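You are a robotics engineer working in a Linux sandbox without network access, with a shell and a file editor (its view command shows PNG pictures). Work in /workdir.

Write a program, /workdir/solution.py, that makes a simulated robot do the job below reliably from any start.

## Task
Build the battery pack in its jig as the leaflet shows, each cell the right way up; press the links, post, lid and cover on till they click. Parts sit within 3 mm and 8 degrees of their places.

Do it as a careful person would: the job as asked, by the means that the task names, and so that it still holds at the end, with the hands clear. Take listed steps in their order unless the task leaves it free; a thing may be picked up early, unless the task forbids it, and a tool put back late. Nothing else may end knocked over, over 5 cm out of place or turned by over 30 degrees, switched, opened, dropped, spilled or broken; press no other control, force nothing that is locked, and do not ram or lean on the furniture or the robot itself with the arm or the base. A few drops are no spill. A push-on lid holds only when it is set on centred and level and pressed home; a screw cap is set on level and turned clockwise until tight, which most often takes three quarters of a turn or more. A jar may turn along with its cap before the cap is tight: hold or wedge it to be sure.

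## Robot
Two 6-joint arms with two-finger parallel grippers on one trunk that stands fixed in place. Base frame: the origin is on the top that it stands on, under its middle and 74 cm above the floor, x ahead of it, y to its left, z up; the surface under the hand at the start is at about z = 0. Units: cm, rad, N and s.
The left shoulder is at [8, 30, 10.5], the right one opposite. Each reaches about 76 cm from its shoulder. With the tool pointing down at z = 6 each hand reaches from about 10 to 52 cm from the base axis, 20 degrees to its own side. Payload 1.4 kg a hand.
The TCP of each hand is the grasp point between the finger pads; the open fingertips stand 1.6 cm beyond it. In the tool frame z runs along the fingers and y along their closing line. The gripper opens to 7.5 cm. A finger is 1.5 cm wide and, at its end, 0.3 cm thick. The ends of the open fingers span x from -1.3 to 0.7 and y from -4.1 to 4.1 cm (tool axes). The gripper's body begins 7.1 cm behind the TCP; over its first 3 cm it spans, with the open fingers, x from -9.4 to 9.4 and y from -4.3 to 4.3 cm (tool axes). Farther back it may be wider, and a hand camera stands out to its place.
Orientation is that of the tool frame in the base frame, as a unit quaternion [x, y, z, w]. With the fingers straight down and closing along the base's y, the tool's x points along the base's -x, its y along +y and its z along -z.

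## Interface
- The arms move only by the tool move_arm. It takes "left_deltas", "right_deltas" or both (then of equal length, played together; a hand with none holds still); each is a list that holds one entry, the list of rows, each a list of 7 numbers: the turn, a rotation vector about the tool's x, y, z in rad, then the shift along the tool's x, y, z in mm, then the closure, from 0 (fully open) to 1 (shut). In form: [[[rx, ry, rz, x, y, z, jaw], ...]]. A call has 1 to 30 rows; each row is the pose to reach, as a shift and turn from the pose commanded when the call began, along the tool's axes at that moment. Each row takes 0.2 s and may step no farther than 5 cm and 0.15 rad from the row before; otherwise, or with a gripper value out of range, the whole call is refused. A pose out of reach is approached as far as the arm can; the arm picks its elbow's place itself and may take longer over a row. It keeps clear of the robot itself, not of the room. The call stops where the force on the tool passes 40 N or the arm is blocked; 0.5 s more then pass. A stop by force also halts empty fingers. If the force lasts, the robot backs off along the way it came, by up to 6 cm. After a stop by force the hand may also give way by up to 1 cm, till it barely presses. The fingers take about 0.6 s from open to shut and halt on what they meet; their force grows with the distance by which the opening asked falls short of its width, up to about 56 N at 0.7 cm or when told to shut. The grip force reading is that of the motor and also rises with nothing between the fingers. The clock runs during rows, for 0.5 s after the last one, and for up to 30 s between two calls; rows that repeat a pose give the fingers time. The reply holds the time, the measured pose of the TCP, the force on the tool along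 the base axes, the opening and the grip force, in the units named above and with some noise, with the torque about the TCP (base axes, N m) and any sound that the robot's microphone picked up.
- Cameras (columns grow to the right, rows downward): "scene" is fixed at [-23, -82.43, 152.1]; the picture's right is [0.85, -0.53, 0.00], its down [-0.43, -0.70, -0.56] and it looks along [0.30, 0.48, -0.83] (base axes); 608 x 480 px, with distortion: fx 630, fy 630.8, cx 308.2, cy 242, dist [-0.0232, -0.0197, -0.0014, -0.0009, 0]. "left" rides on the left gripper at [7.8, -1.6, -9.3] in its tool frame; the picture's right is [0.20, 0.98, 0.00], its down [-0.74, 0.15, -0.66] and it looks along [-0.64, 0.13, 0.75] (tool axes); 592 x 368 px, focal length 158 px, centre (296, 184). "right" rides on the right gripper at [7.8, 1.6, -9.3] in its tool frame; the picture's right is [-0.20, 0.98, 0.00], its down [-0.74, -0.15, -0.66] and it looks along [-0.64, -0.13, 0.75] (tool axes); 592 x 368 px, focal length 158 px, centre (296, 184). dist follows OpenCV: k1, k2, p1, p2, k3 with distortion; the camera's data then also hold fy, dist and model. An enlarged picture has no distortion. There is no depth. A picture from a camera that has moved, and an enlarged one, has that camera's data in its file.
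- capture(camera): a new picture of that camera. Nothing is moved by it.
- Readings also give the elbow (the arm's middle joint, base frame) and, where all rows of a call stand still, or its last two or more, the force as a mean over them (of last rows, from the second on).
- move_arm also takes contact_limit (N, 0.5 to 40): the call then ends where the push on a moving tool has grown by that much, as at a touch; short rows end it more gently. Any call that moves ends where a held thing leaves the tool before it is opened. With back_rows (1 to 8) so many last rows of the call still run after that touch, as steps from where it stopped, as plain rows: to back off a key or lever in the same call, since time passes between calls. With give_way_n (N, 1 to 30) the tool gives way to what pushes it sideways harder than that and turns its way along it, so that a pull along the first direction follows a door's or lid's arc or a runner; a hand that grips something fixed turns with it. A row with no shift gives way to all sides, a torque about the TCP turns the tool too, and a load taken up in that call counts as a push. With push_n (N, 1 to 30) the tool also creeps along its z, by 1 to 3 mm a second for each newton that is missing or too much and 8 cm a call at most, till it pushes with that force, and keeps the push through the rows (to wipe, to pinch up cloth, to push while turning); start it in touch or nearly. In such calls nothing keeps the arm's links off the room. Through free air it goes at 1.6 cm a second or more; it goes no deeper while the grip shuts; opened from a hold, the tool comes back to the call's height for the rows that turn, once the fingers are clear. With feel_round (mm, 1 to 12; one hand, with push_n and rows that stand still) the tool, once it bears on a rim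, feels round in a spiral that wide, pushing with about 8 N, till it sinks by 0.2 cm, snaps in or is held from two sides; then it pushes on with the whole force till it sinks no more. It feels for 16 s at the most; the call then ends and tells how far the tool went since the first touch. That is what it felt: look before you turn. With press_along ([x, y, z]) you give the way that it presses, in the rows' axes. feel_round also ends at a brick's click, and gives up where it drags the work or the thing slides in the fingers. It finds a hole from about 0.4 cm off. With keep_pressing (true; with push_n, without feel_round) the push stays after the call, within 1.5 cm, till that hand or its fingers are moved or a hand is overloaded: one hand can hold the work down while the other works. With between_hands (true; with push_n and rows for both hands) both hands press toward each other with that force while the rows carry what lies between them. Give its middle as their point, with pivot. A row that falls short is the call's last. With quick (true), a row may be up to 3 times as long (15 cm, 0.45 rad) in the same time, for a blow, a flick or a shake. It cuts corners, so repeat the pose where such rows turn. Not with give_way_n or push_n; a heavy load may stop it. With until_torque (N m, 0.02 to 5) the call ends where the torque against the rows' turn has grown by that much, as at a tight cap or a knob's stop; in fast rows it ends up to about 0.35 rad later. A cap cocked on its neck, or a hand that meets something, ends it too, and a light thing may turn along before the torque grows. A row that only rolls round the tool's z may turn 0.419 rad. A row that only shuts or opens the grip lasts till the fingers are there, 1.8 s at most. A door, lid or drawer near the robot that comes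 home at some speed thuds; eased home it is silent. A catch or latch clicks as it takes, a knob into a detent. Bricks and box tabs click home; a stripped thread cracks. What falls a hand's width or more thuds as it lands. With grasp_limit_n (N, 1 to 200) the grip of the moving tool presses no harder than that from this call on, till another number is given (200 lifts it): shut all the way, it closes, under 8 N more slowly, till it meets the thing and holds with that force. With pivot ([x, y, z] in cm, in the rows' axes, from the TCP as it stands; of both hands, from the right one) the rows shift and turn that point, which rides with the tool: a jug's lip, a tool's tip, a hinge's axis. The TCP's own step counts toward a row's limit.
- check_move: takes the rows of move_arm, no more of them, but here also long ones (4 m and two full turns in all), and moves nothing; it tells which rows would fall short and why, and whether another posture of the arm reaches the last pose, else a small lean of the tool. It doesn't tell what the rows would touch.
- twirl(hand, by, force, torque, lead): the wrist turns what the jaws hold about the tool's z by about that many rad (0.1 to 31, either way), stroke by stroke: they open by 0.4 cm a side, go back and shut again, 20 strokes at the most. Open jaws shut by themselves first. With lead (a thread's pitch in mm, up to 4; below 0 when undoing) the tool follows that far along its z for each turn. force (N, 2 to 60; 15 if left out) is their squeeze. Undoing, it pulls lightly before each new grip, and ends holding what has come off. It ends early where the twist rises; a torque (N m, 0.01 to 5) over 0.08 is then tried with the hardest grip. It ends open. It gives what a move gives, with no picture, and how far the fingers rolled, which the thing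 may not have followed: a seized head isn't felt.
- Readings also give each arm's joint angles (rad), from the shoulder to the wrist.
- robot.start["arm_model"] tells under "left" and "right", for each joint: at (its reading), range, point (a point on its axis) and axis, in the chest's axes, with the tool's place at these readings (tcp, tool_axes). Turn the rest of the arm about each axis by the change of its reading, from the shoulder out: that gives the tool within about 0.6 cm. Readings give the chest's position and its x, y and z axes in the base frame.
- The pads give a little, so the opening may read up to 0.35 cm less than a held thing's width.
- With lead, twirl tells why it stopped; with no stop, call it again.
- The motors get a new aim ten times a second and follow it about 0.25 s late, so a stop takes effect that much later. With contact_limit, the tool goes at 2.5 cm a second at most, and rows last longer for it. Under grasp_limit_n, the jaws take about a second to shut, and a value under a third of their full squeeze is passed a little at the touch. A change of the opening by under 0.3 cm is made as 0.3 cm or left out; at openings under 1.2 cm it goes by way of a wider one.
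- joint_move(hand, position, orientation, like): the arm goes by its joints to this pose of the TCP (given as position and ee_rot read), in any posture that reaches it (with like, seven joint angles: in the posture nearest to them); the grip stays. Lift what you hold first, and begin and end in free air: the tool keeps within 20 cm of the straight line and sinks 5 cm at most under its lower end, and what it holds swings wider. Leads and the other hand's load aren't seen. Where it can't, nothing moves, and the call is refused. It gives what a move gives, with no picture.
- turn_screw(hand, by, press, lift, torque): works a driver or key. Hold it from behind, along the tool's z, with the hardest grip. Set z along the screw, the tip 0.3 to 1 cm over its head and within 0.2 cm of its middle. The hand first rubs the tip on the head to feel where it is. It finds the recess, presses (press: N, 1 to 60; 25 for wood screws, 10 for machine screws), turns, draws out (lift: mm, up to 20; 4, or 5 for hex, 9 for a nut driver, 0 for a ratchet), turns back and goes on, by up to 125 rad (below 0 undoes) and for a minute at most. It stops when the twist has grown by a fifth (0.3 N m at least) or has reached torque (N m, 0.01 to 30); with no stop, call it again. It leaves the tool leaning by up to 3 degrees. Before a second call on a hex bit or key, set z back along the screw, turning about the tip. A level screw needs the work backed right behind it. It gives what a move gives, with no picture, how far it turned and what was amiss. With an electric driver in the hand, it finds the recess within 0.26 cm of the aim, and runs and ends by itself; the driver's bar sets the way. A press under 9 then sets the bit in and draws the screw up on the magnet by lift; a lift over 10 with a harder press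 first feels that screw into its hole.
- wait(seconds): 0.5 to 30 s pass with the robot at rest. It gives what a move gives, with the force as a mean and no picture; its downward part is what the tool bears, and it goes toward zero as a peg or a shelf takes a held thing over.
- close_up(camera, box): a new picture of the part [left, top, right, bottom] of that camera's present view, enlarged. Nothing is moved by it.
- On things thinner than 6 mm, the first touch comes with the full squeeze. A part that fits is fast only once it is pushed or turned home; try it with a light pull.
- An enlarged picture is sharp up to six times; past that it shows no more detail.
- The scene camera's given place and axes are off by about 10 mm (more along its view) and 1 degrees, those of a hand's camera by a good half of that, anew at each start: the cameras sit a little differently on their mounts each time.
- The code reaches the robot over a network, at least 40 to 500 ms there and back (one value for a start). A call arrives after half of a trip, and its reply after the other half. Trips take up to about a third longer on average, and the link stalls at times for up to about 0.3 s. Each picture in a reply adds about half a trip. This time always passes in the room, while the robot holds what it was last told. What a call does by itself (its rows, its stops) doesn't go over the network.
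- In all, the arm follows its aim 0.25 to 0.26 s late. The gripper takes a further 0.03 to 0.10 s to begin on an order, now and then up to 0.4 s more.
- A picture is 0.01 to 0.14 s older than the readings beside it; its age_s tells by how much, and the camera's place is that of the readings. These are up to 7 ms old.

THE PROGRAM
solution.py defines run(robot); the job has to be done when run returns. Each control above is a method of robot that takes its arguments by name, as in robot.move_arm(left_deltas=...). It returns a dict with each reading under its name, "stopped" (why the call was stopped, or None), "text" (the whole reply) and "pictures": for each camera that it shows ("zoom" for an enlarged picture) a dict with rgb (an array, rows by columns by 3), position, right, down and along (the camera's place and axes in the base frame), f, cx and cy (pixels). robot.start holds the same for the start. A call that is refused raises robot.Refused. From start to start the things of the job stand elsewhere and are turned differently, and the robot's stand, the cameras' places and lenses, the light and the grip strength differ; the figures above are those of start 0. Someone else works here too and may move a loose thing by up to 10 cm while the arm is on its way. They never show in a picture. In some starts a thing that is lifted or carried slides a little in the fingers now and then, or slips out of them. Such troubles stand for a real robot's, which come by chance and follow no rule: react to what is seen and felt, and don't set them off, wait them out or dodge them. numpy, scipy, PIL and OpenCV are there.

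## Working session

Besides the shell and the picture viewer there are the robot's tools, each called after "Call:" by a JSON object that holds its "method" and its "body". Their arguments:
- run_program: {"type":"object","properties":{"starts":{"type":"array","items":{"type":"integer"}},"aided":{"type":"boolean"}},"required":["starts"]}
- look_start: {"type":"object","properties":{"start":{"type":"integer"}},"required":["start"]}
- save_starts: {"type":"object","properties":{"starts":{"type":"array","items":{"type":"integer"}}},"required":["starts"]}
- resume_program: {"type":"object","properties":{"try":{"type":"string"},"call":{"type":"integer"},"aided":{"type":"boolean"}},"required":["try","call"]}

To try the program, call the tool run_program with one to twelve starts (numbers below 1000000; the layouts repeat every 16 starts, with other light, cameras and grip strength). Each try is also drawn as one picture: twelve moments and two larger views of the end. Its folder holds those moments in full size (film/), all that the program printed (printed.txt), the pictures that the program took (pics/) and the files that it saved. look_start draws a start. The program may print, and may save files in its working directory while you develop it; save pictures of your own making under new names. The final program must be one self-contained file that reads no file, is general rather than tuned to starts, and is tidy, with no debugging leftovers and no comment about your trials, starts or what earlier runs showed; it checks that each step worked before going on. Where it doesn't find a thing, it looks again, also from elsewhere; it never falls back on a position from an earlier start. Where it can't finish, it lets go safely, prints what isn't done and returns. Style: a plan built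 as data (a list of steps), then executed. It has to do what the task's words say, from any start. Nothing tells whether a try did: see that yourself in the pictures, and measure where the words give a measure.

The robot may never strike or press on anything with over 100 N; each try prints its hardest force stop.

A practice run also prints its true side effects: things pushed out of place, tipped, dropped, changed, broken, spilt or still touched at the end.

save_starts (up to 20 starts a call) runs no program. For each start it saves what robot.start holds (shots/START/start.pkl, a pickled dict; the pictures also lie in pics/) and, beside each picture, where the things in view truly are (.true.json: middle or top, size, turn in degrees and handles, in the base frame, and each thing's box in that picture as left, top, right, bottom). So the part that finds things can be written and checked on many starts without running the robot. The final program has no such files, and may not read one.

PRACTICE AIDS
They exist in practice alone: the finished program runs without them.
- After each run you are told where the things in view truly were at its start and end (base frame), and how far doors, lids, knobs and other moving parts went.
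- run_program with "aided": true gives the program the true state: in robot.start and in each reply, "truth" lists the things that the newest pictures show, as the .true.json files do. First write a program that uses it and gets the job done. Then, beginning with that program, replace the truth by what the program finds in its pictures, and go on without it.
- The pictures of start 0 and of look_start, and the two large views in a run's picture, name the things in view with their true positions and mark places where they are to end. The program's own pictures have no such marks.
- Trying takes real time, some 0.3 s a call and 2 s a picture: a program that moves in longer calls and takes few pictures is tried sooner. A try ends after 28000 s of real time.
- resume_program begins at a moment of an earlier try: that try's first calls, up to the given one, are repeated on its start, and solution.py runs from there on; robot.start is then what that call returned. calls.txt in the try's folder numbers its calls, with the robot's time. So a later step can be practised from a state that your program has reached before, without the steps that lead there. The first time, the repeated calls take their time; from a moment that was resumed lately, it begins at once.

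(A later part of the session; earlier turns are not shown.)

```bash
cd /workdir && cat src/a_geometry.py src/b_shapes.py src/c_parts.py
```

```text
"""Builds the battery pack in its jig.

The hand cameras find the parts by colour and measure them by fitting edge
models. One Kalman filter holds the poses of the parts together with the errors
of both arms. A planner picks arm and grasp for each step of PLAN, with a stop on
the table where a part has to be turned or handed on. Units: cm, rad, N.
"""
import contextlib
import copy
import itertools
import math
from dataclasses import dataclass

import cv2
import numpy as np
from scipy.spatial.transform import Rotation

cv2.setNumThreads(1)
PI = math.pi
X, Y, Z = range(3)
EYE = np.eye(4)


class Trouble(Exception):
    """A move did not go as it should."""


class Hopeless(Exception):
    """The job cannot be finished."""


# ---------------------------------------------------------------- geometry

def spin(axis, angle):
    """Turns about X, Y or Z as 4x4 poses, for one angle or an array of them."""
    angle = np.asarray(angle, float)
    pose = np.tile(EYE, angle.shape + (1, 1))
    i, j = (axis + 1) % 3, (axis + 2) % 3
    pose[..., i, i] = pose[..., j, j] = np.cos(angle)
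    pose[..., j, i] = np.sin(angle)
    pose[..., i, j] = -pose[..., j, i]
    return pose


def shift(x=0.0, y=0.0, z=0.0):
    way = np.stack(np.broadcast_arrays(x, y, z), -1)
    pose = np.tile(EYE, way.shape[:-1] + (1, 1))
    pose[..., :3, 3] = way
    return pose


def inverse(pose):
    return np.linalg.inv(pose)


def nudge(step):
    """The pose for a rotation vector and a shift, given as six numbers."""
    step = np.array(step, float)
    pose = shift(*np.moveaxis(step[..., 3:], -1, 0))
    turns = Rotation.from_rotvec(step[..., :3].reshape(-1, 3)).as_matrix()
    pose[..., :3, :3] = turns.reshape(pose[..., :3, :3].shape)
    return pose


def offset(first, second):
    """The six numbers that nudge one pose into another, in the axes of the first."""
    step = inverse(first) @ second
    turns = Rotation.from_matrix(step[..., :3, :3].reshape(-1, 3, 3)).as_rotvec()
    return np.concatenate([turns.reshape(step[..., :3, 3].shape), step[..., :3, 3]], -1)


def carry(pose, points):
    return points @ np.swapaxes(pose[..., :3, :3], -1, -2) + pose[..., None, :3, 3]


def length(vectors):
    return np.linalg.norm(vectors, axis=-1)


def unit(vectors):
    return vectors / np.maximum(length(vectors), 1e-12)[..., None]


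def grid(*axes):
    return np.stack(np.meshgrid(*axes, indexing="ij"), -1).reshape(-1, len(axes))


# ---------------------------------------------------------------- kinematics

SIDES = {"left": 1, "right": -1}
DOWN = spin(Y, PI)
UPPER_ARM, FOREARM, WRIST, CRANK = 26.4, 25.22, 7.4, 0.2402
TCP = shift(4.4, 0, 16.63)
LOWEST = np.array([-1.75, -1.2, 0.45, -1.536, -1.536, -2.059])
HIGHEST = np.array([1.75, 2.0, 2.9, 1.536, 1.536, 2.059])
FULL_GAP = 7.5


def shoulder(side):
    return shift(6, 30 * SIDES[side], 10.5)


def camera_mount(side):
    sign = SIDES[side]
    return shift(7.78, -1.61 * sign, -9.28) @ spin(Z, PI / 2 - 0.2043 * sign) @ spin(X, -0.7163)


def links(side, joints):
    """Poses of the elbow, the wrist's two joints and the tool."""
    q = np.moveaxis(joints, -1, 0)
    elbow = shoulder(side) @ spin(Z, q[0]) @ shift(2) @ spin(Y, q[1] - PI / 2) @ shift(UPPER_ARM)
    pitch = elbow @ spin(Y, q[2] - CRANK) @ shift(FOREARM)
    wrist = pitch @ spin(Y, q[3] + CRANK) @ shift(WRIST)
    tool = wrist @ spin(Y, -PI / 2) @ spin(X, q[4]) @ spin(Z, q[5]) @ DOWN @ TCP
    return elbow, pitch, wrist, tool


def forward(side, joints):
    return links(side, joints)[-1]


def backward(side, tool):
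    """Joint angles for tool poses; out of reach, the elbow comes out below its range."""
    wrist = inverse(shoulder(side)) @ tool @ inverse(TCP)
    heading = np.arctan2(wrist[..., 1, 3], wrist[..., 0, 3])
    wrist = spin(Z, -heading) @ wrist
    along = wrist[..., :3, 2]
    slope = np.arctan2(along[..., 0], -along[..., 2]) - PI / 2
    out = wrist[..., 0, 3] - 2 - WRIST * np.cos(slope)
    up = wrist[..., 2, 3] - WRIST * np.sin(slope)
    span = np.clip(np.hypot(out, up), 3, UPPER_ARM + FOREARM - 1e-6)
    aim = np.arctan2(up, out)
    upper = aim + np.arccos((span ** 2 + UPPER_ARM ** 2 - FOREARM ** 2) / (2 * span * UPPER_ARM))
    lower = aim - np.arccos((span ** 2 + FOREARM ** 2 - UPPER_ARM ** 2) / (2 * span * FOREARM))
    swing = np.arcsin(np.clip(along[..., 1], -1, 1))
    rest = spin(X, -swing) @ spin(Y, slope + PI / 2) @ wrist @ DOWN
    roll = np.arctan2(rest[..., 1, 0], rest[..., 0, 0])
    return np.stack([heading, PI / 2 - upper, CRANK + upper - lower, lower - slope - CRANK, swing, roll], -1)


def joint_room(joints):
    """How far the nearest joint is from the end of its range."""
    return np.minimum(joints - LOWEST, HIGHEST - joints).min(-1)


def over_table(side, heading, radius, height, roll=0.0, tilt=0.0):
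    """A tool pose given round the arm's own axis; headings count toward the robot's middle."""
    foot = shift(*shoulder(side)[:2, 3]) @ spin(Z, -SIDES[side] * heading)
    return foot @ shift(radius, 0, height) @ spin(Y, -tilt) @ spin(Z, -SIDES[side] * roll) @ DOWN


# ---------------------------------------------------------------- shapes

def slab(size_x, size_y, radius, levels, x=0.0, y=0.0):
    """Outlines of a rounded box, one for each level (height, inset)."""
    arc = (np.arange(4)[:, None] + np.linspace(0, 1, 5)).ravel() * PI / 2
    corners = np.repeat([[1, 1], [-1, 1], [-1, -1], [1, -1]], 5, 0) * [size_x / 2 - radius, size_y / 2 - radius]
    return np.array([np.c_[corners + [x, y] + (radius - inset) * np.c_[np.cos(arc), np.sin(arc)], np.full(20, z)]
                     for z, inset in levels])


def rod(radius, levels, x=0.0, y=0.0, sides=32):
    arc = (np.arange(sides) + 0.5) * 2 * PI / sides
    ring = np.c_[np.cos(arc), np.sin(arc)] * 1.003
    return np.array([np.c_[[x, y] + (radius - inset) * ring, np.full(sides, z)] for z, inset in levels])


def block(*levels):
    """Rectangular outlines, one for each level (x0, x1, y0, y1, height)."""
    return np.array([[[x1, y1, z], [x0, y1, z], [x0, y0, z], [x1, y0, z]] for x0, x1, y0, y1, z in levels], float)


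def box(x0, x1, y0, y1, *heights):
    return block(*[(x0, x1, y0, y1, z) for z in heights])


def plain(*heights):
    return [(z, 0.0) for z in heights]


def facing(outline):
    centred = outline - outline.mean(0)
    return unit(np.cross(centred, np.roll(centred, -1, 0)).sum(0))


@dataclass
class Solid:
    """A convex body through a stack of outlines; without foot or top, that outline draws no edge."""
    paint: str
    outlines: np.ndarray
    creases: bool = False
    foot: bool = True
    top: bool = True

    def __post_init__(self):
        here, ahead = self.outlines, np.roll(self.outlines, -1, 1)
        self.walls = unit(np.cross(ahead[:-1] - here[:-1] + ahead[1:] - here[1:], here[1:] - here[:-1]))
        self.up = facing(here[0])
        self.normals = np.r_[self.walls.reshape(-1, 3), [-self.up, self.up]]
        self.depths = (self.normals * np.r_[here[:-1].reshape(-1, 3), here[[0, -1], 0]]).sum(1)
        self.corners = here.reshape(-1, 3)

    def edges(self):
        """Rows of start, end, the normals on both sides, and whether it shows as a crease."""
        here, ahead = self.outlines, np.roll(self.outlines, -1, 1)
        cap = np.tile(self.up, (1, here.shape[1], 1))
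        faces = np.concatenate([-cap, self.walls, cap])
        level = np.dstack([here, ahead, faces[:-1], faces[1:]])[1 - self.foot:len(here) - 1 + self.top]
        rising = np.dstack([here[:-1], here[1:], np.roll(self.walls, 1, 1), self.walls])
        rows = np.concatenate([level, rising]).reshape(-1, 12)
        return np.c_[rows, ((rows[:, 6:9] * rows[:, 9:]).sum(1) < 0.87) & self.creases]

    def triangles(self):
        here, ahead = self.outlines, np.roll(self.outlines, -1, 1)
        hubs = np.broadcast_to(here.mean(1, keepdims=True), here.shape)
        sets = [(here[:-1], ahead[:-1], ahead[1:]), (here[:-1], ahead[1:], here[1:]),
                (hubs[0], ahead[0], here[0]), (hubs[-1], here[-1], ahead[-1])]
        return np.concatenate([np.stack(corners, -2).reshape(-1, 3, 3) for corners in sets])

    def contains(self, points, margin=0.0):
        return (points @ self.normals.T < self.depths + margin).all(-1)

    def hides(self, points, eye, margin):
        room = self.depths + margin - points @ self.normals.T
        rate = (eye - points) @ self.normals.T
        with np.errstate(all="ignore"):
            reach = room / rate
        enter, leave = np.where(rate < 0, reach, -1).max(1), np.where(rate > 0, reach, 1).min(1)
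        return (enter < leave) & (leave * length(eye - points) > 0.03)


@dataclass
class Mark:
    """A flat convex patch: a label, or the mouth of a hole."""
    paint: str
    outline: np.ndarray

    def __post_init__(self):
        self.outline = self.outline.reshape(-1, 3)
        self.up = facing(self.outline)

    def edges(self):
        ups = np.tile(self.up, (len(self.outline), 2))
        return np.c_[self.outline, np.roll(self.outline, -1, 0), ups, np.ones(len(ups))]

    def covers(self, points):
        inward = np.cross(self.up, np.roll(self.outline, -1, 0) - self.outline)
        inside = (points @ inward.T > (inward * self.outline).sum(1)).all(1)
        return inside & (np.abs((points - self.outline[0]) @ self.up) < 0.1)


def scatter(triangles, count):
    """Evenly spread points on triangles, with their normals, triangle numbers and area each."""
    across = np.cross(triangles[:, 1] - triangles[:, 0], triangles[:, 2] - triangles[:, 0])
    total = np.cumsum(length(across) / 2)
    index = np.searchsorted(total, (np.arange(count) + 0.5) / count * total[-1])
    u, v = np.sqrt(np.arange(count) * 0.7548777 % 1), np.arange(count) * 0.5698403 % 1
    points = np.einsum("kn,nkj->nj", [1 - u, u * (1 - v), u * v], triangles[index])
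    return points, unit(across)[index], index, total[-1] / count


class Shape:
    """What a thing looks like: its edges, and spots of paint all over its surface."""

    def __init__(self, *pieces):
        self.solids = [piece for piece in pieces if isinstance(piece, Solid)]
        self.edges = np.concatenate([piece.edges() for piece in pieces])
        self.corners = np.concatenate([solid.corners for solid in self.solids])
        self.middle = (self.corners.min(0) + self.corners.max(0)) / 2
        self.radius = length(self.corners - self.middle).max()
        triangles = [solid.triangles() for solid in self.solids]
        spots, normals, index, self.spot_area = scatter(np.concatenate(triangles), int(300 + 130 * self.radius))
        paints = np.repeat([solid.paint for solid in self.solids], [len(t) for t in triangles]).astype(object)[index]
        for piece in pieces:
            if isinstance(piece, Mark):
                paints[piece.covers(spots)] = piece.paint
        shown = ~np.any([solid.contains(spots + 0.02 * normals) for solid in self.solids], 0) & (paints != "any")
        self.spots, self.normals, self.paints = spots[shown], normals[shown], paints[shown]

    def hides(self, points, eye, margin=-0.015):
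        """Which points this shape hides from the eye, all in its own axes."""
        near = length(np.cross(unit(points - eye), self.middle - eye)) < self.radius + 1
        hidden = np.zeros(len(points), bool)
        if near.any():
            hidden[near] = np.any([solid.hides(points[near], eye, margin) for solid in self.solids], 0)
        return hidden


# ---------------------------------------------------------------- the parts

HOLES = [((column - 2) * 2.7, row * 1.3) for column in range(5) for row in (1, -1)]
LINK_FINS = [(-1.35, 1.3), (-1.35, -1.3), (4.05, 1.3), (4.05, -1.3)]
POST_FIN, SENSOR_HOLE = (-5.4, 0.0), (1.35, 0.0)
POCKETS = [(4.2 * column, y) for column in range(-2, 3) for y in (-2.7, 2.7)]


def base_shape():
    fin = block((-0.125, 0.125, -0.5, 0.5, 3.0), (-0.125, 0.125, -0.5, 0.5, 5.2), (-0.075, 0.075, -0.45, 0.45, 5.4))
    fins = [shift(*at) for at in LINK_FINS] + [shift(*POST_FIN) @ spin(Z, PI / 2)]
    labels = [spin(Z, turn) @ shift(2.484 * k, -2.8) @ spin(X, PI / 2) for k in range(-2, 3) for turn in (0, PI)]
    return Shape(Solid("teal", slab(13.9, 5.6, 0.92, plain(0.16, 2.47)), creases=True),
                 Solid("teal", slab(13.5, 5.2, 0.7, plain(2.47, 3.0)), creases=True, foot=False),
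                 Solid("yellow", box(-7.7, -6.85, -0.7, 0.7, 0.2, 2.0), creases=True),
                 *[Solid("teal", carry(pose, fin), foot=False) for pose in fins],
                 *[Mark("teal", rod(1.162, plain(2.96), *at)) for at in HOLES],
                 Mark("teal", rod(0.442, plain(2.96), *SENSOR_HOLE)),
                 *[Mark("any", carry(pose, box(-1, 1, 1.28, 2.07, 0))) for pose in labels])


def jig_shape():
    def rail(paint, turn, start, end, inner):
        levels = [(start, end, inner + cut, inner + 0.81, z) for cut, z in ((0, 0.4), (0, 1.2), (0.2, 1.4))]
        return Solid(paint, carry(spin(Z, turn), block(*levels)), creases=True)
    return Shape(Solid("steel", slab(19.55, 8.77, 0.48, plain(0.23, 0.36))), Solid("any", box(-1, 1, -1, 1, 0, 0.23)),
                 rail("steel", 0, -6, 6, 2.855), rail("steel", PI, -6, 6, 2.855), rail("steel", -PI / 2, -2.8, 2.8, 7),
                 rail("yellow", PI / 2, 0.8, 2.8, 7), rail("yellow", PI / 2, -2.8, -0.8, 7),
                 *[Solid("any", rod(0.48, plain(0.5, 0.8), x, y, sides=6)) for x in (-8.9, 8.9) for y in (-3.41, 3.41)])


def rack_shape():
    return Shape(Solid("wood", slab(20.8, 9.2, 0.42, plain(0, 1.25)), creases=True),
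                 *[Solid("any", box(x - 0.8, x + 0.8, -0.88, 0.88, 0, 0.15)) for x in (-11.2, 11.2)],
                 *[Mark("any", rod(1.195, plain(1.25), *at)) for at in POCKETS])


def stand_shape():
    return Shape(Solid("wood", slab(3.22, 3.22, 0.42, plain(0, 1.45)), creases=True),
                 Solid("metal", box(-3.2, 3.2, -0.88, 0.88, 0, 0.12)), Mark("any", rod(0.477, plain(1.45))),
                 *[Solid("any", rod(0.47, plain(0.22, 0.55), x, sides=6)) for x in (-2.5, 2.5)])


def sensor_shape():
    return Shape(Solid("shiny", rod(0.4, [(0, 0.08), (0.08, 0), (2.9, 0)]), creases=True),
                 Solid("white", rod(0.4, [(2.9, 0), (4.12, 0), (4.2, 0.08)]), foot=False))


def cell_shape():
    return Shape(Solid("green", rod(1.12, [(0, 0.05), (0.05, 0), (3.38, 0)]), top=False),
                 Solid("red", rod(1.122, plain(3.38, 4.1)), creases=True),
                 Solid("green", rod(1.12, [(4.1, 0), (4.23, 0), (4.28, 0.08)]), foot=False),
                 Mark("red", rod(0.977, plain(4.29))), Mark("metal", rod(0.49, plain(4.29))),
                 Mark("metal", rod(0.94, plain(0))[:, ::-1]))


def link_shape():
    return Shape(Solid("orange", slab(4.4, 1.6, 0.5, [(0, 0), (0.9, 0), (0.94, 0.04)])),
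                 Mark("any", box(-0.156, 0.156, -0.537, 0.537, 0.94)),
                 *[Mark("metal", box(x - 0.796, x + 0.796, -0.398, 0.398, 0.98)) for x in (-1.2, 1.2)])


def post_shape():
    contacts = [spin(Z, turn) @ shift(y=-1.3) @ spin(X, PI / 2) for turn in (0, PI)]
    return Shape(Solid("black", slab(2.02, 2.59, 0.34, [(1.0, 0), (4.39, 0), (4.6, 0.21)]), foot=False),
                 Solid("black", slab(1.78, 3.42, 0.13, plain(0, 0.97), y=0.48)),
                 Solid("red", slab(1.78, 0.97, 0.15, plain(0, 0.95), y=-1.7)),
                 Mark("red", box(-0.745, 0.745, -1.02, -0.075, 4.6)),
                 *[Mark("any", carry(pose, box(-0.45, 0.45, 2.69, 4.21, 0))) for pose in contacts])


def lid_shape():
    return Shape(Solid("teal", slab(14.1, 5.75, 0.93, [(0, 0), (3.45, 0), (3.6, 0.15)])),
                 Mark("hole", box(-6.46, -4.38, -1.32, 1.32, 3.6)),
                 Mark("teal", slab(13.7, 5.35, 0.73, plain(0))[:, ::-1]))


def cover_shape():
    return Shape(Solid("yellow", slab(2.53, 3.13, 0.53, [(0, 0), (2.08, 0), (2.2, 0.12)])),
                 Mark("yellow", slab(2.13, 2.73, 0.33, plain(0))[:, ::-1]))


def finger_solids(gap, root=-4.0):
    """Both fingers at this opening, in the tool's axes, from the tips back to the given z."""
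    tip, waist = np.array([-0.58, 0.65, 0, 0.285, 1.6]), np.array([-2.85, 0.7, 0.06, 0.73, -1.14])
    back = waist + np.array([0.9, -0.035, -0.067, -0.38, 1]) * (root - waist[4])
    solids = []
    for outlines, top in ((block(back, waist), False), (block(waist, tip), True)):
        outlines = outlines + [0, gap / 2, 0]
        solids += [Solid("black", side, foot=False, top=top) for side in (outlines, outlines[:, ::-1] * [1, -1, 1])]
    return solids


GRIPPER_BODY = Solid("black", box(-9.4, 0.9, -4.3, 4.3, -12.0, -6.9))


@dataclass
class Grasp:
    """Where the tool stands in a part's own axes, how wide the part is there, and how poor a hold it is."""
    pose: np.ndarray
    width: float
    cost: float


def grasps(width, frames, pads, leans, short=0.0):
    """Grasps across the y of some frames in a part, with the pads at (x, z, cost) or that much short of it,
    leaning by some degrees."""
    tool = DOWN @ shift(z=-1.0 - short)
    return [Grasp(frame @ shift(x, 0, z) @ spin(Y, math.radians(lean)) @ tool, width, cost)
            for frame in frames for x, z, cost in pads for lean in leans]


def fan(degrees, step, about=0):
    return about + np.arange(-degrees, degrees + 1, step)


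def righting_grasps(size_x, size_y, size_z):
    """Grasps that take a long box from its back or side onto its end, and from there onto its bottom."""
    flanks = [shift(z=size_z / 2) @ spin(X, turn) @ frame for turn in (PI / 2, -PI / 2) for frame in BOTH]
    return [grasp for end in (1, -1) for grasp in (
        grasps(size_z, flanks, [(end * (size_x / 2 - 0.6), size_y / 2 - 0.9, 2)], end * fan(30, 15, 30))
        + grasps(size_y, BOTH, [(end * (size_x / 2 - 1.7), size_z - 1.2, 2)], end * fan(7, 7, 45))
        + grasps(size_y, BOTH, [(end * (size_x / 2 - 1.7), 1.2, 2)], end * fan(24, 12, 156)))]


@dataclass(eq=False)
class Kind:
    """A sort of thing: the paints that give it away, the ways it rests on a table, the turns about its z that
    leave it the same, and the grasps that hold it. The first few rests (parks) will do for setting it down.
    Its falls are the rests that it only gets into by mishap; let go tilted by up to its give, it comes to rest."""
    name: str
    shape: Shape
    clues: tuple = ()
    count: int = 1
    rests: tuple = (EYE,)
    twins: int = 1
    grasps: tuple = ()
    parks: int = 1
    falls: tuple = ()
    give: float = 0.0

    def __post_init__(self):
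        self.paint, self.round = self.shape.solids[0].paint, self.twins > 2
        self.twins = spin(Z, np.arange(self.twins) * 2 * PI / self.twins)
        rests, usual = np.array([*self.rests, *self.falls]), len(self.rests)
        corners = carry(rests, self.shape.corners)
        middles = carry(rests, self.shape.middle[None])[:, 0]
        self.rests = shift(-middles[:, X], -middles[:, Y], -corners[..., Z].min(1)) @ rests
        self.lies, self.falls = self.turned(self.rests[:usual]), self.turned(self.rests[usual:])
        fingers = {width: Shape(*finger_solids(width + 0.4)).spots for width in {grasp.width for grasp in self.grasps}}
        self.grasps = [grasp for grasp in self.grasps if not any(
            solid.contains(carry(grasp.pose, fingers[grasp.width]), 0.15).any() for solid in self.shape.solids)]

    def turned(self, rests):
        """Rests at each heading that looks different, in steps of 30 degrees."""
        return np.array([spin(Z, step * PI / 6) @ rest for rest in rests for step in range(12)
                         if step * len(self.twins) < 12 or abs(rest[Z, Z]) < 0.5]).reshape(-1, 4, 4)


BOTH, ACROSS = spin(Z, [0, PI]), spin(Z, [PI / 2, -PI / 2])
FLIPPED, ON_ENDS, ON_SIDES = spin(X, PI), spin(Y, [PI / 2, -PI / 2]), spin(X, [PI / 2, -PI / 2])
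ROUND_THE_BACK = fan(130, 10, 180)
JIG = Kind("jig", jig_shape(), ("steel",))
RACK = Kind("rack", rack_shape(), ("wood",), twins=2)
STAND = Kind("sensor stand", stand_shape(), ("wood",), twins=2)
BASE = Kind("base", base_shape(), ("teal",), falls=(FLIPPED, *ON_SIDES, ON_ENDS[0]), grasps=(
    grasps(5.6, BOTH, [(x, z, abs(x) / 4 + z - 2) for x in fan(4, 2) for z in (2.0, 2.3)], fan(30, 10))
    + righting_grasps(13.9, 5.6, 3.0)))
LID = Kind("lid", lid_shape(), ("teal",), falls=(FLIPPED, *ON_SIDES, *ON_ENDS), grasps=(
    grasps(5.75, BOTH, [(x, 2.2, abs(x) / 3) for x in fan(4, 2)], fan(30, 10)) + righting_grasps(14.1, 5.75, 3.6)))
COVER = Kind("cover", cover_shape(), ("yellow",), twins=2, falls=(FLIPPED, ON_SIDES[0], ON_ENDS[0]), give=0.35, grasps=[
    grasp for width, frames in ((3.13, [EYE]), (2.53, ACROSS[:1])) for grasp in (
        grasps(width, frames, [(0, 1.3, 0)], fan(40, 10)) + grasps(width, frames, [(0, 1.15, 1.0)], ROUND_THE_BACK))])
LINK = Kind("link", link_shape(), ("orange", "wood"), 4, twins=2, falls=(FLIPPED, ON_SIDES[0]), give=0.35, grasps=(
    grasps(1.6, [EYE], [(0, 1.0, 0), (0, 1.12, 0.8)], fan(45, 5))
    + grasps(1.6, [EYE], [(0, 0, 1.0)], fan(30, 15, 180))
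    + grasps(4.4, ACROSS[:1], [(0, 1.0, 1.0), (0, 1.12, 1.8)], fan(40, 10))
    + grasps(4.4, ACROSS[:1], [(0, 0.47, 2.0)], ROUND_THE_BACK, short=0.6)))
STEEP = np.array([40, 45, 50, 55, 60, 70, 80, 90, 100, 110, 120, 130])
POST = Kind("post", post_shape(), ("black",), rests=(EYE, *ON_ENDS), parks=3, grasps=(
    grasps(2.6, BOTH, [(0, 3.3, 0)], fan(30, 10)) + grasps(2.0, ACROSS, [(0, 3.3, 0)], fan(30, 10))
    + [grasp for side in (1, -1) for grasp in grasps(2.6, BOTH, [(0.25 * side, 3.4, 0.2)], side * STEEP)
       + grasps(4.4, BOTH, [(0.25 * side, 0.5, 1.0)], side * STEEP[4:])]))
LYING = np.array([-105, -90, -75, 75, 90, 105])
CELL = Kind("cell", cell_shape(), ("green", "red"), 10, rests=(EYE, FLIPPED, ON_ENDS[0]), twins=36, parks=2, grasps=(
    grasps(2.2, [EYE], [(0, 3.7, 0)], fan(60, 6)) + grasps(2.2, [EYE], [(0, 0.6, 0)], fan(60, 6, 180))
    + grasps(2.2, [EYE], [(0.38, 3.7, 0.8)], fan(24, 6, 24)) + grasps(2.2, [EYE], [(-0.38, 0.6, 0.8)], fan(24, 6, 204))
    + grasps(2.2, [EYE], [(0, 2.15, 0), (0, 0.9, 0.5), (0, 3.4, 0.5)], LYING)))
SENSOR = Kind("sensor", sensor_shape(), ("white",), rests=(EYE, ON_ENDS[0]), twins=36, grasps=(
    grasps(0.8, [EYE], [(0, 3.5, 0)], fan(30, 6))
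    + [grasp for side in (1, -1) for grasp in grasps(0.8, [EYE], [(0.45 * side, 3.5, 1.0)], side * STEEP[:5])]))
KINDS = (JIG, RACK, BASE, LID, STAND, COVER, LINK, POST, CELL, SENSOR)
```

```bash
cd /workdir && cat src/d_vision.py src/e_arm.py
```

```text
# ---------------------------------------------------------------- vision

# For each paint: its palest and deepest tint (log of red and of blue over green), the
# scatter of the tint, and the range of its log brightness against the table's.
PAINTS = {
    "teal": ((-0.55, -0.07), (-1.5, -0.12), 0.07, (-2.2, 0.5)),
    "green": ((-0.45, -0.55), (-0.85, -0.8), 0.1, (-1.8, 0.5)),
    "wood": ((0.2, -0.33), (0.36, -0.7), 0.04, (-1.0, 0.7)),
    "yellow": ((0.18, -0.7), (0.27, -2.1), 0.045, (-1.3, 0.7)),
    "orange": ((0.4, -0.55), (0.68, -1.5), 0.06, (-1.2, 0.6)),
    "red": ((0.6, -0.08), (1.6, -0.25), 0.1, (-1.6, 0.4)),
    "steel": ((0.0, 0.02), (-0.04, 0.14), 0.04, (-0.9, 0.5)),
    "metal": ((-0.03, 0.05), (0.15, -0.04), 0.07, (-1.2, 1.2)),
    "shiny": ((-0.03, 0.03), (0.17, -0.3), 0.06, (-1.0, 1.2)),
    "white": ((0.0, 0.0), (0.04, -0.14), 0.04, (0.0, 1.2)),
    "black": ((0.0, 0.02), (-0.06, -0.03), 0.06, (-3.0, -0.2)),
    "hole": ((0.0, 0.0), (-0.6, -0.1), 0.15, (-4.0, -1.4)),
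}
RANDOM = np.random.default_rng(0)


def disc(radius):
    return cv2.getStructuringElement(cv2.MORPH_ELLIPSE, (2 * int(radius) + 1,) * 2)


def tints(rgb):
    logs = np.log(cv2.GaussianBlur(rgb.astype(np.float32), (0, 0), 0.7) + 6)
    return np.dstack([logs[..., 0] - logs[..., 1], logs[..., 2] - logs[..., 1], logs.mean(2)])


def paint_distance(tint, pale, deep, spread, brightness):
    along = np.float32(deep) - np.float32(pale)
    away = tint[..., :2] - np.float32(pale)
    away -= np.clip(away @ along / (along @ along + 1e-9), 0, 1)[..., None] * along
    outside = tint[..., 2] - np.clip(tint[..., 2], *brightness)
    return np.sqrt((away[..., 0] ** 2 + away[..., 1] ** 2) / spread ** 2 + (outside / 0.12) ** 2)


class Picture:
    """One picture of a hand camera; all poses given to it are in the camera's axes."""

    def __init__(self, data, balance, table):
        self.rgb, self.focal = data["rgb"], data["f"]
        self.centre = np.array([data["cx"], data["cy"]]) - 0.5
        self.size = np.array(self.rgb.shape[1::-1])
        self.smooth = cv2.GaussianBlur(self.rgb.astype(np.float32), (0, 0), 0.7)
        self.tint = tints(self.rgb) - np.float32(balance)
        self.off_table = paint_distance(self.tint, table * 0.85, table * 1.3, 0.04, (-1.4, 0.6))
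        self.covered = np.zeros(self.rgb.shape[:2], bool)
        self.scores = {}

    def project(self, points):
        return self.focal * points[..., :2] / np.maximum(points[..., 2:], 0.5) + self.centre

    def rays(self, pixels):
        return np.c_[(pixels - self.centre) / self.focal, np.ones(len(pixels))]

    def inside(self, pixels, border=0):
        return ((pixels >= border) & (pixels <= self.size - 1 - border)).all(-1)

    def index(self, pixels):
        pixels = np.clip(np.rint(pixels), 0, self.size - 1).astype(int)
        return pixels[..., 1], pixels[..., 0]

    def mask(self, placed, grow=0):
        """The pixels that groups of solids at their poses take up."""
        mask = np.zeros(self.rgb.shape[:2], np.uint8)
        for solids, pose in placed:
            for solid in solids:
                corners = carry(pose, solid.corners)
                if (corners[:, 2] > 1).any():
                    hull = cv2.convexHull(np.rint(self.project(corners)).astype(np.int32))
                    cv2.fillConvexPoly(mask, hull, 1)
                    cv2.polylines(mask, [hull], True, 1, 1 + 2 * int(grow))
        return mask > 0

    def without(self, placed):
        """The same picture with some more solids covered."""
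        rest = copy.copy(self)
        rest.covered = self.covered | self.mask(placed)
        return rest

    def score(self, paint):
        """From 1 where a pixel shows this paint to -1 where it does not."""
        if paint not in self.scores:
            distance = paint_distance(self.tint, *PAINTS[paint])
            self.scores[paint] = np.clip(np.minimum(3, self.off_table) - distance, -1, 1)
        return self.scores[paint]

    def paint_match(self, shape, poses, chosen=slice(None)):
        """For each pose, the area in pixels that shows the right paint less the area that does not,
        and the whole area in view. A shape's rarer paints count more."""
        spots, paints = carry(poses, shape.spots[chosen]), shape.paints[chosen]
        normals = shape.normals[chosen] @ np.swapaxes(poses[..., :3, :3], -1, -2)
        pixels = self.project(spots)
        rows, columns = self.index(pixels)
        area = np.maximum(-(spots * normals).sum(-1), 0) / np.maximum(spots[..., 2], 2) ** 3
        area *= shape.spot_area * self.focal ** 2 * (self.inside(pixels) & ~self.covered[rows, columns])
        match = whole = np.zeros(poses.shape[:-2])
        for paint in set(paints):
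            some = paints == paint
            weight = area[..., some] * (1 if paint == shape.solids[0].paint else 2)
            match = match + (weight * self.score(paint)[rows[..., some], columns[..., some]]).sum(-1)
            whole = whole + weight.sum(-1)
        return match, whole

    def climb(self, shape, poses, steps, chosen=slice(None), tries=48, rounds=9):
        """Random search from each pose for the best match of paint; steps holds, for each, a matrix
        that turns unit noise into a likely nudge."""
        count = np.arange(len(poses))
        noise = np.zeros((len(poses), 6))
        scale = 30 / max(self.paint_match(shape, poses, chosen)[1].max(), 30)
        for size in np.geomspace(1.3, 0.06, rounds):
            trial = noise[:, None] + size * RANDOM.normal(size=(len(poses), tries, 6)) * (np.arange(tries) > 0)[:, None]
            moved = poses[:, None] @ nudge(trial @ np.swapaxes(steps, 1, 2))
            match = self.paint_match(shape, moved, chosen)[0]
            best = (match * scale - 0.25 * (trial ** 2).sum(-1)).argmax(1)
            noise = trial[count, best]
        return moved[count, best], match[count, best]

    def blur(self, shape, pose, spread):
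        """By how many pixels the shape's corners may be off, for this spread of its pose."""
        corners = shape.corners[::7]
        moved = self.project(carry(pose @ nudge(0.1 * np.linalg.cholesky(spread).T), corners))
        return 10 * np.sqrt((length(moved - self.project(carry(pose, corners))) ** 2).sum(0).mean())

    @staticmethod
    def unhidden(shape, pose, points, others, itself=True):
        seen = ~shape.hides(points, inverse(pose)[:3, 3]) if itself else np.ones(len(points), bool)
        for other, other_pose in others:
            back = inverse(other_pose)
            seen[seen] = ~other.hides(carry(back @ pose, points[seen]), back[:3, 3], 0.01)
        return seen

    def outline(self, shape, pose, others, spacing=4.0):
        """Points along the shape's visible edges, with the edges' directions."""
        edges = shape.edges
        toward = inverse(pose)[:3, 3] - edges[:, :3]
        one, other = (toward * edges[:, 6:9]).sum(1) > 0, (toward * edges[:, 9:12]).sum(1) > 0
        edges = edges[(one != other) | (one & (edges[:, 12] > 0))]
        spans = length(self.project(carry(pose, edges[:, 3:6])) - self.project(carry(pose, edges[:, :3])))
        ends = np.r_[0, np.cumsum(np.minimum(spans, 1500))]
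        marks = np.arange(spacing / 2, ends[-1], spacing)
        index = np.searchsorted(ends, marks) - 1
        along = edges[index, 3:6] - edges[index, :3]
        points = edges[index, :3] + ((marks - ends[index]) / np.diff(ends)[index])[:, None] * along
        pixels = self.project(carry(pose, points))
        keep = self.inside(pixels, 4) & ~self.covered[self.index(pixels)]
        keep[keep] = self.unhidden(shape, pose, points[keep], others)
        return points[keep], unit(along[keep])

    def nearest_edges(self, pixels, across, reach):
        """How far across each pixel the likeliest edge lies, and how clear it is (0 to 1)."""
        steps = np.arange(-reach - 1, reach + 1.01, 0.5)
        lines = pixels[:, None] + steps[:, None] * across[:, None]
        along = across[:, None, ::-1] * [-1, 1]
        profile = sum(cv2.remap(self.smooth, np.float32(lines + k * along), None, cv2.INTER_LINEAR,
                                borderMode=cv2.BORDER_REPLICATE) for k in (-1.5, 0, 1.5)) / 3
        change = profile[:, 2:] - profile[:, :-2]
        grey = change.mean(2, keepdims=True)
        slope = np.sqrt(grey[..., 0] ** 2 + 2 * ((change - grey) ** 2).sum(2))
        slope *= np.clip(np.sqrt(100 / (profile[:, 1:-1].mean(2) + 1)), 1, 1.7)
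        before, here, after, steps = slope[:, :-2], slope[:, 1:-1], slope[:, 2:], steps[2:-2]
        merit = ((here >= before) & (here > after)) * np.minimum(here, 25) * np.exp(-(steps / reach) ** 2)
        best = np.arange(len(pixels)), merit.argmax(1)
        bend = np.minimum(before[best] - 2 * here[best] + after[best], -1e-6)
        clarity = np.clip((here[best] - 3) / 7, 0, 1) * (merit[best] > 0)
        return steps[best[1]] + np.clip(0.25 * (before[best] - after[best]) / bend, -0.5, 0.5), clarity

    def fit(self, shape, pose, expected, spread, others=()):
        """Draws the shape's edges onto the picture's, from a pose near by. Gives the pose, what the
        picture tells about it (an information matrix) and the share of the edges that were met."""
        prior = np.linalg.inv(spread)
        for turn, reach in enumerate((9, 7, 5, 4, 3, 2.5, 2, 2)):
            if turn % 3 == 0:
                points, along = self.outline(shape, pose, others)
            if len(points) < 12:
                return pose, np.zeros((6, 6)), 0.0
            pixels = self.project(carry(pose, points))
            across = unit(self.project(carry(pose, points + 0.01 * along)) - pixels)[:, ::-1] * [1, -1]
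            distance, clarity = self.nearest_edges(pixels, across, reach)
            targets, scale = pixels + across * distance[:, None], max(0.9, reach / 2.5)
            for _ in range(3):
                seen = carry(pose, points)
                miss = ((self.project(seen) - targets) * across).sum(1)
                pull = np.c_[across, -(across * seen[:, :2]).sum(1) / seen[:, 2]] * self.focal / seen[:, 2:]
                pull = pull @ pose[:3, :3]
                slopes = np.c_[np.cross(points, pull), pull]
                weights = 0.3 * clarity / (scale * (1 + (miss / scale) ** 2)) ** 2
                information = slopes.T @ (slopes * weights[:, None])
                push = slopes.T @ (weights * miss) + prior @ offset(expected, pose)
                pose = pose @ nudge(-np.linalg.solve(information + prior, push))
        return pose, information, float((clarity * (np.abs(miss) < 1.1)).mean())


# ---------------------------------------------------------------- arms and things

# An arm's errors, as likely sizes: its foot's pose, joint offsets, play, the TCP, the camera's mount.
FOOT, OFFSETS, PLAY, TIP, MOUNT = slice(0, 6), slice(6, 12), slice(12, 18), slice(18, 21), slice(21, 27)
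ARM_DOUBT = np.r_[[0.02] * 3, [0.7] * 3, [0.03] * 6, 0.0025, [0.0015] * 2, [0.003] * 3, 0.08, 0.02, 0.08,
                  [0.006] * 3, [0.55] * 3]
# How far each joint trails its command, and a stir in the plane that swells and dies away.
FRICTION = np.array([4, 13, 6.5, 3.5, 4, 5.5]) / 1000
STIR = np.sin(np.linspace(0.4, PI, 17)) * np.array([np.cos(1.15 * np.arange(17)), np.sin(1.15 * np.arange(17))])


class Arm:
    """One arm. Poses given to it are true poses; it turns them into the robot's own by its errors."""

    def __init__(self, robot, side):
        self.robot, self.side = robot, side
        self.errors, self.slots = np.zeros(len(ARM_DOUBT)), None
        self.closure, self.clicked, self.held, self.width = 0.0, False, None, 0.0
        self.balance = self.table = None
        self.note(robot.start)
        self.aim = self.joints_at_look = self.joints

    def note(self, reply):
        pose = shift(*reply[self.side + "_position"])
        pose[:3, :3] = Rotation.from_quat(reply[self.side + "_ee_rot"]).as_matrix()
        self.joints = backward(self.side, pose)
        self.gap, self.push = reply[self.side + "_finger_gap"], reply[self.side + "_ft_force"][Z]

    def dropped(self):
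        return self.held is not None and self.gap < 0.4

    def correct(self, step):
        self.errors += step

    def foot(self, errors):
        return shoulder(self.side) @ nudge(errors[..., FOOT]) @ inverse(shoulder(self.side))

    def axis(self):
        return (self.foot(self.errors) @ shoulder(self.side))[:2, 3]

    def place(self, joints=None, errors=None):
        """The true pose of the tool."""
        joints = self.joints if joints is None else joints
        errors = self.errors if errors is None else errors
        tool = forward(self.side, joints + errors[..., OFFSETS] + errors[..., PLAY])
        return self.foot(errors) @ tool @ shift(*errors[..., TIP].T)

    def distance(self, pose):
        """How far the tool is from a pose; height counts less."""
        return length((self.place() - pose)[:3, 3] * [1, 1, 0.45])

    def mount(self, errors=None):
        return camera_mount(self.side) @ nudge((self.errors if errors is None else errors)[..., MOUNT])

    def eye(self, joints=None):
        return self.place(joints) @ self.mount()

    def joints_for(self, poses):
        own = inverse(self.foot(self.errors)) @ poses @ shift(*-self.errors[TIP])
        return backward(self.side, own) - self.errors[OFFSETS] - self.errors[PLAY]

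    def play(self, rows, **options):
        """Commands rows of joint angles; tells whether it got to the end without a touch."""
        for first in range(0, len(rows), 30):
            some = rows[first:first + 30]
            steps = offset(forward(self.side, self.aim), forward(self.side, some)) * [1, 1, 1, 10, 10, 10]
            deltas = [step + [self.closure] for step in steps.tolist()]
            try:
                reply = self.robot.move_arm(**{self.side + "_deltas": [deltas]}, **options)
            except self.robot.Refused as refusal:
                raise Trouble(refusal) from None
            self.note(reply)
            self.clicked |= any(sound in reply["text"].partition("heard:")[2] for sound in ("click", "snap"))
            stopped, short = reply["stopped"] or "", " short" in reply["text"]
            self.aim = self.joints if stopped or short else some[-1]
            if "as much as was asked" in stopped:
                return False
            if stopped or self.dropped():
                raise Trouble(stopped or f"the {self.held.kind.name} has left the fingers")
            if short and self.distance(self.place(some[-1])) > 1:
                raise Trouble("the arm fell short")
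        return True

    def spaced(self, path, pace):
        """Rows along a path of joint angles (a function of 0 to 1), easing in and out."""
        for count in itertools.count(2):
            share = np.linspace(0, 1, count)
            rows = path((share - 0.1 * np.sin(2 * PI * share))[:, None])
            poses = forward(self.side, rows)
            steps = offset(poses[:-1], poses[1:])
            if length(steps[:, :3]).max() < 0.11 and length(steps[:, 3:]).max() < pace:
                return rows[1:]

    def line(self, joints, pose, pace):
        start = self.place(joints)
        step = offset(start, pose)
        return self.spaced(lambda share: self.joints_for(start @ nudge(share * step)), pace)

    def lead(self, rows, free=True, **options):
        """Moves through rows with each joint's command ahead of it by its friction. In free air, what
        is left over at the end tells how far the arm stands off its command."""
        if np.abs(self.aim - self.joints).max() > 0.04:
            self.relax()
        ahead, commands = self.aim - self.joints, []
        for before, row in zip([self.joints, *rows], rows):
            ahead = np.clip(ahead + 5 * (row - before), -FRICTION, FRICTION)
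            commands.append(row + ahead)
        arrived = self.play(np.array(commands), **options)
        if arrived and free:
            self.aim = self.aim + 0.6 * (self.joints - rows[-1])
        return arrived

    def follow(self, stations):
        """Goes by the joints from station to station."""
        self.lead(np.concatenate([self.spaced(lambda share: start + share * (end - start), 3.6)
                                  for start, end in zip([self.joints, *stations], stations)]))

    def slide(self, pose, pace=1.0, **options):
        """Goes in a straight line; tells whether it got there."""
        return self.lead(self.line(self.joints, pose, pace), **options)

    def feel_down(self, pose):
        """Goes down to a pose, unless it touches something; a first light touch may be no more than friction."""
        return any(self.slide(pose, contact_limit=limit) or self.place()[Z, 3] - pose[Z, 3] < 0.4
                   for limit in (9, 12, 15))

    def reach(self, pose, within):
        """Goes to a pose, and again while it is farther off than that; tells whether it came near."""
        for _ in range(4):
            if self.distance(pose) > within:
                self.slide(pose)
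        return self.distance(pose) < 2 * within

    def rise(self, height):
        self.slide(shift(z=height) @ self.place())

    def lean(self, pose, stir=0.0):
        """Aims at a pose beyond what the tool touches, and stirs round it that far."""
        rows = self.line(self.aim, pose, 0.4)
        self.play(np.r_[rows, self.joints_for(shift(*stir * STIR) @ pose)] if stir else rows)

    def relax(self):
        start, end = self.aim, self.joints
        self.play(self.spaced(lambda share: start + share * (end - start), 1.0))

    def open_to(self, gap):
        closure = float(np.clip(1 - gap / FULL_GAP, 0, 1))
        if closure != self.closure:
            self.closure = closure
            self.play(self.aim[None])


class Thing:
    """A thing on the bench. Its pose is in its holder's axes (a hand, or the thing that it is built
    onto), or the table's; it is None while the thing has to be looked for. A thing that has fallen onto
    others lies askew."""

    def __init__(self, kind):
        self.kind, self.shape = kind, kind.shape
        self.pose = self.holder = self.slots = None
        self.askew = False

    @property
    def loose(self):
        return bool(self.kind.grasps) and self.holder is None

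    def place(self):
        return self.pose if self.holder is None else self.holder.place() @ self.pose

    def middle(self):
        return carry(self.place(), self.shape.middle[None])[0]

    def correct(self, step):
        if self.pose is not None:
            self.pose = self.pose @ nudge(step)


def doubt(pose, turns, shifts):
    """The spread of a pose in its own axes, for likely turns and shifts along the axes that it is given in."""
    back = np.kron(np.eye(2), pose[:3, :3].T) * np.r_[turns, shifts]
    return back @ back.T


class Belief:
    """A Kalman filter over the errors of the arms and the poses of the things."""

    def __init__(self, arms, things):
        self.members, size = [*arms, *things], 0
        for member in self.members:
            count = len(ARM_DOUBT) if member in arms else 6
            member.slots, size = np.arange(size, size + count), size + count
        self.spread = np.zeros((size, size))
        for arm in arms:
            self.restart(arm, np.diag(ARM_DOUBT ** 2))

    def restart(self, member, spread):
        self.spread[member.slots] = self.spread[:, member.slots] = 0
        self.loosen(member, spread)

    def loosen(self, member, spread):
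        self.spread[np.ix_(member.slots, member.slots)] += spread

    def forget_play(self, arm):
        """The farther an arm has gone since its last look, the less is known about its play."""
        way = length(arm.joints - arm.joints_at_look)
        kept = 0.85 * math.exp(-way / 0.4) if way > 1e-4 else 1.0
        slots, arm.joints_at_look = arm.slots[PLAY], arm.joints
        arm.errors[PLAY] *= kept
        self.spread[slots] *= kept
        self.spread[:, slots] *= kept
        self.spread[slots, slots] += (1 - kept ** 2) * ARM_DOUBT[PLAY] ** 2

    def expect(self, arm, thing):
        """The thing's pose for the arm's camera, how that hangs on the state, and its spread."""
        tiny, world = 1e-5, thing.place()
        seen = inverse(arm.eye()) @ world
        errors = arm.errors + tiny * np.eye(len(ARM_DOUBT))
        tools = arm.place() if thing.holder is arm else arm.place(errors=errors)
        slopes = np.zeros((6, len(self.spread)))
        slopes[:, arm.slots] = offset(seen, inverse(tools @ arm.mount(errors)) @ world).T / tiny
        member = thing
        while isinstance(member, Thing) and member.slots is not None:
            place = member.place()
            slopes[:, member.slots] = offset(world, place @ nudge(tiny * np.eye(6)) @ inverse(place) @ world).T / tiny
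            member = member.holder
        radius, sight = thing.shape.radius, inverse(seen)[:3, 3] - thing.shape.middle
        spread = slopes @ self.spread @ slopes.T + np.diag([(0.001 + 0.01 / radius) ** 2] * 3 + [1e-4] * 3)
        spread[3:, 3:] += np.outer(sight, sight) * (0.0005 + 0.008 / radius) ** 2
        return seen, slopes, spread

    def learn(self, slopes, spread, step, information):
        prior = np.linalg.inv(spread)
        gain = self.spread @ slopes.T @ prior
        self.spread -= gain @ (spread - np.linalg.inv(prior + information)) @ gain.T
        self.spread = (self.spread + self.spread.T) / 2
        for member in self.members:
            member.correct(gain[member.slots] @ step)
```

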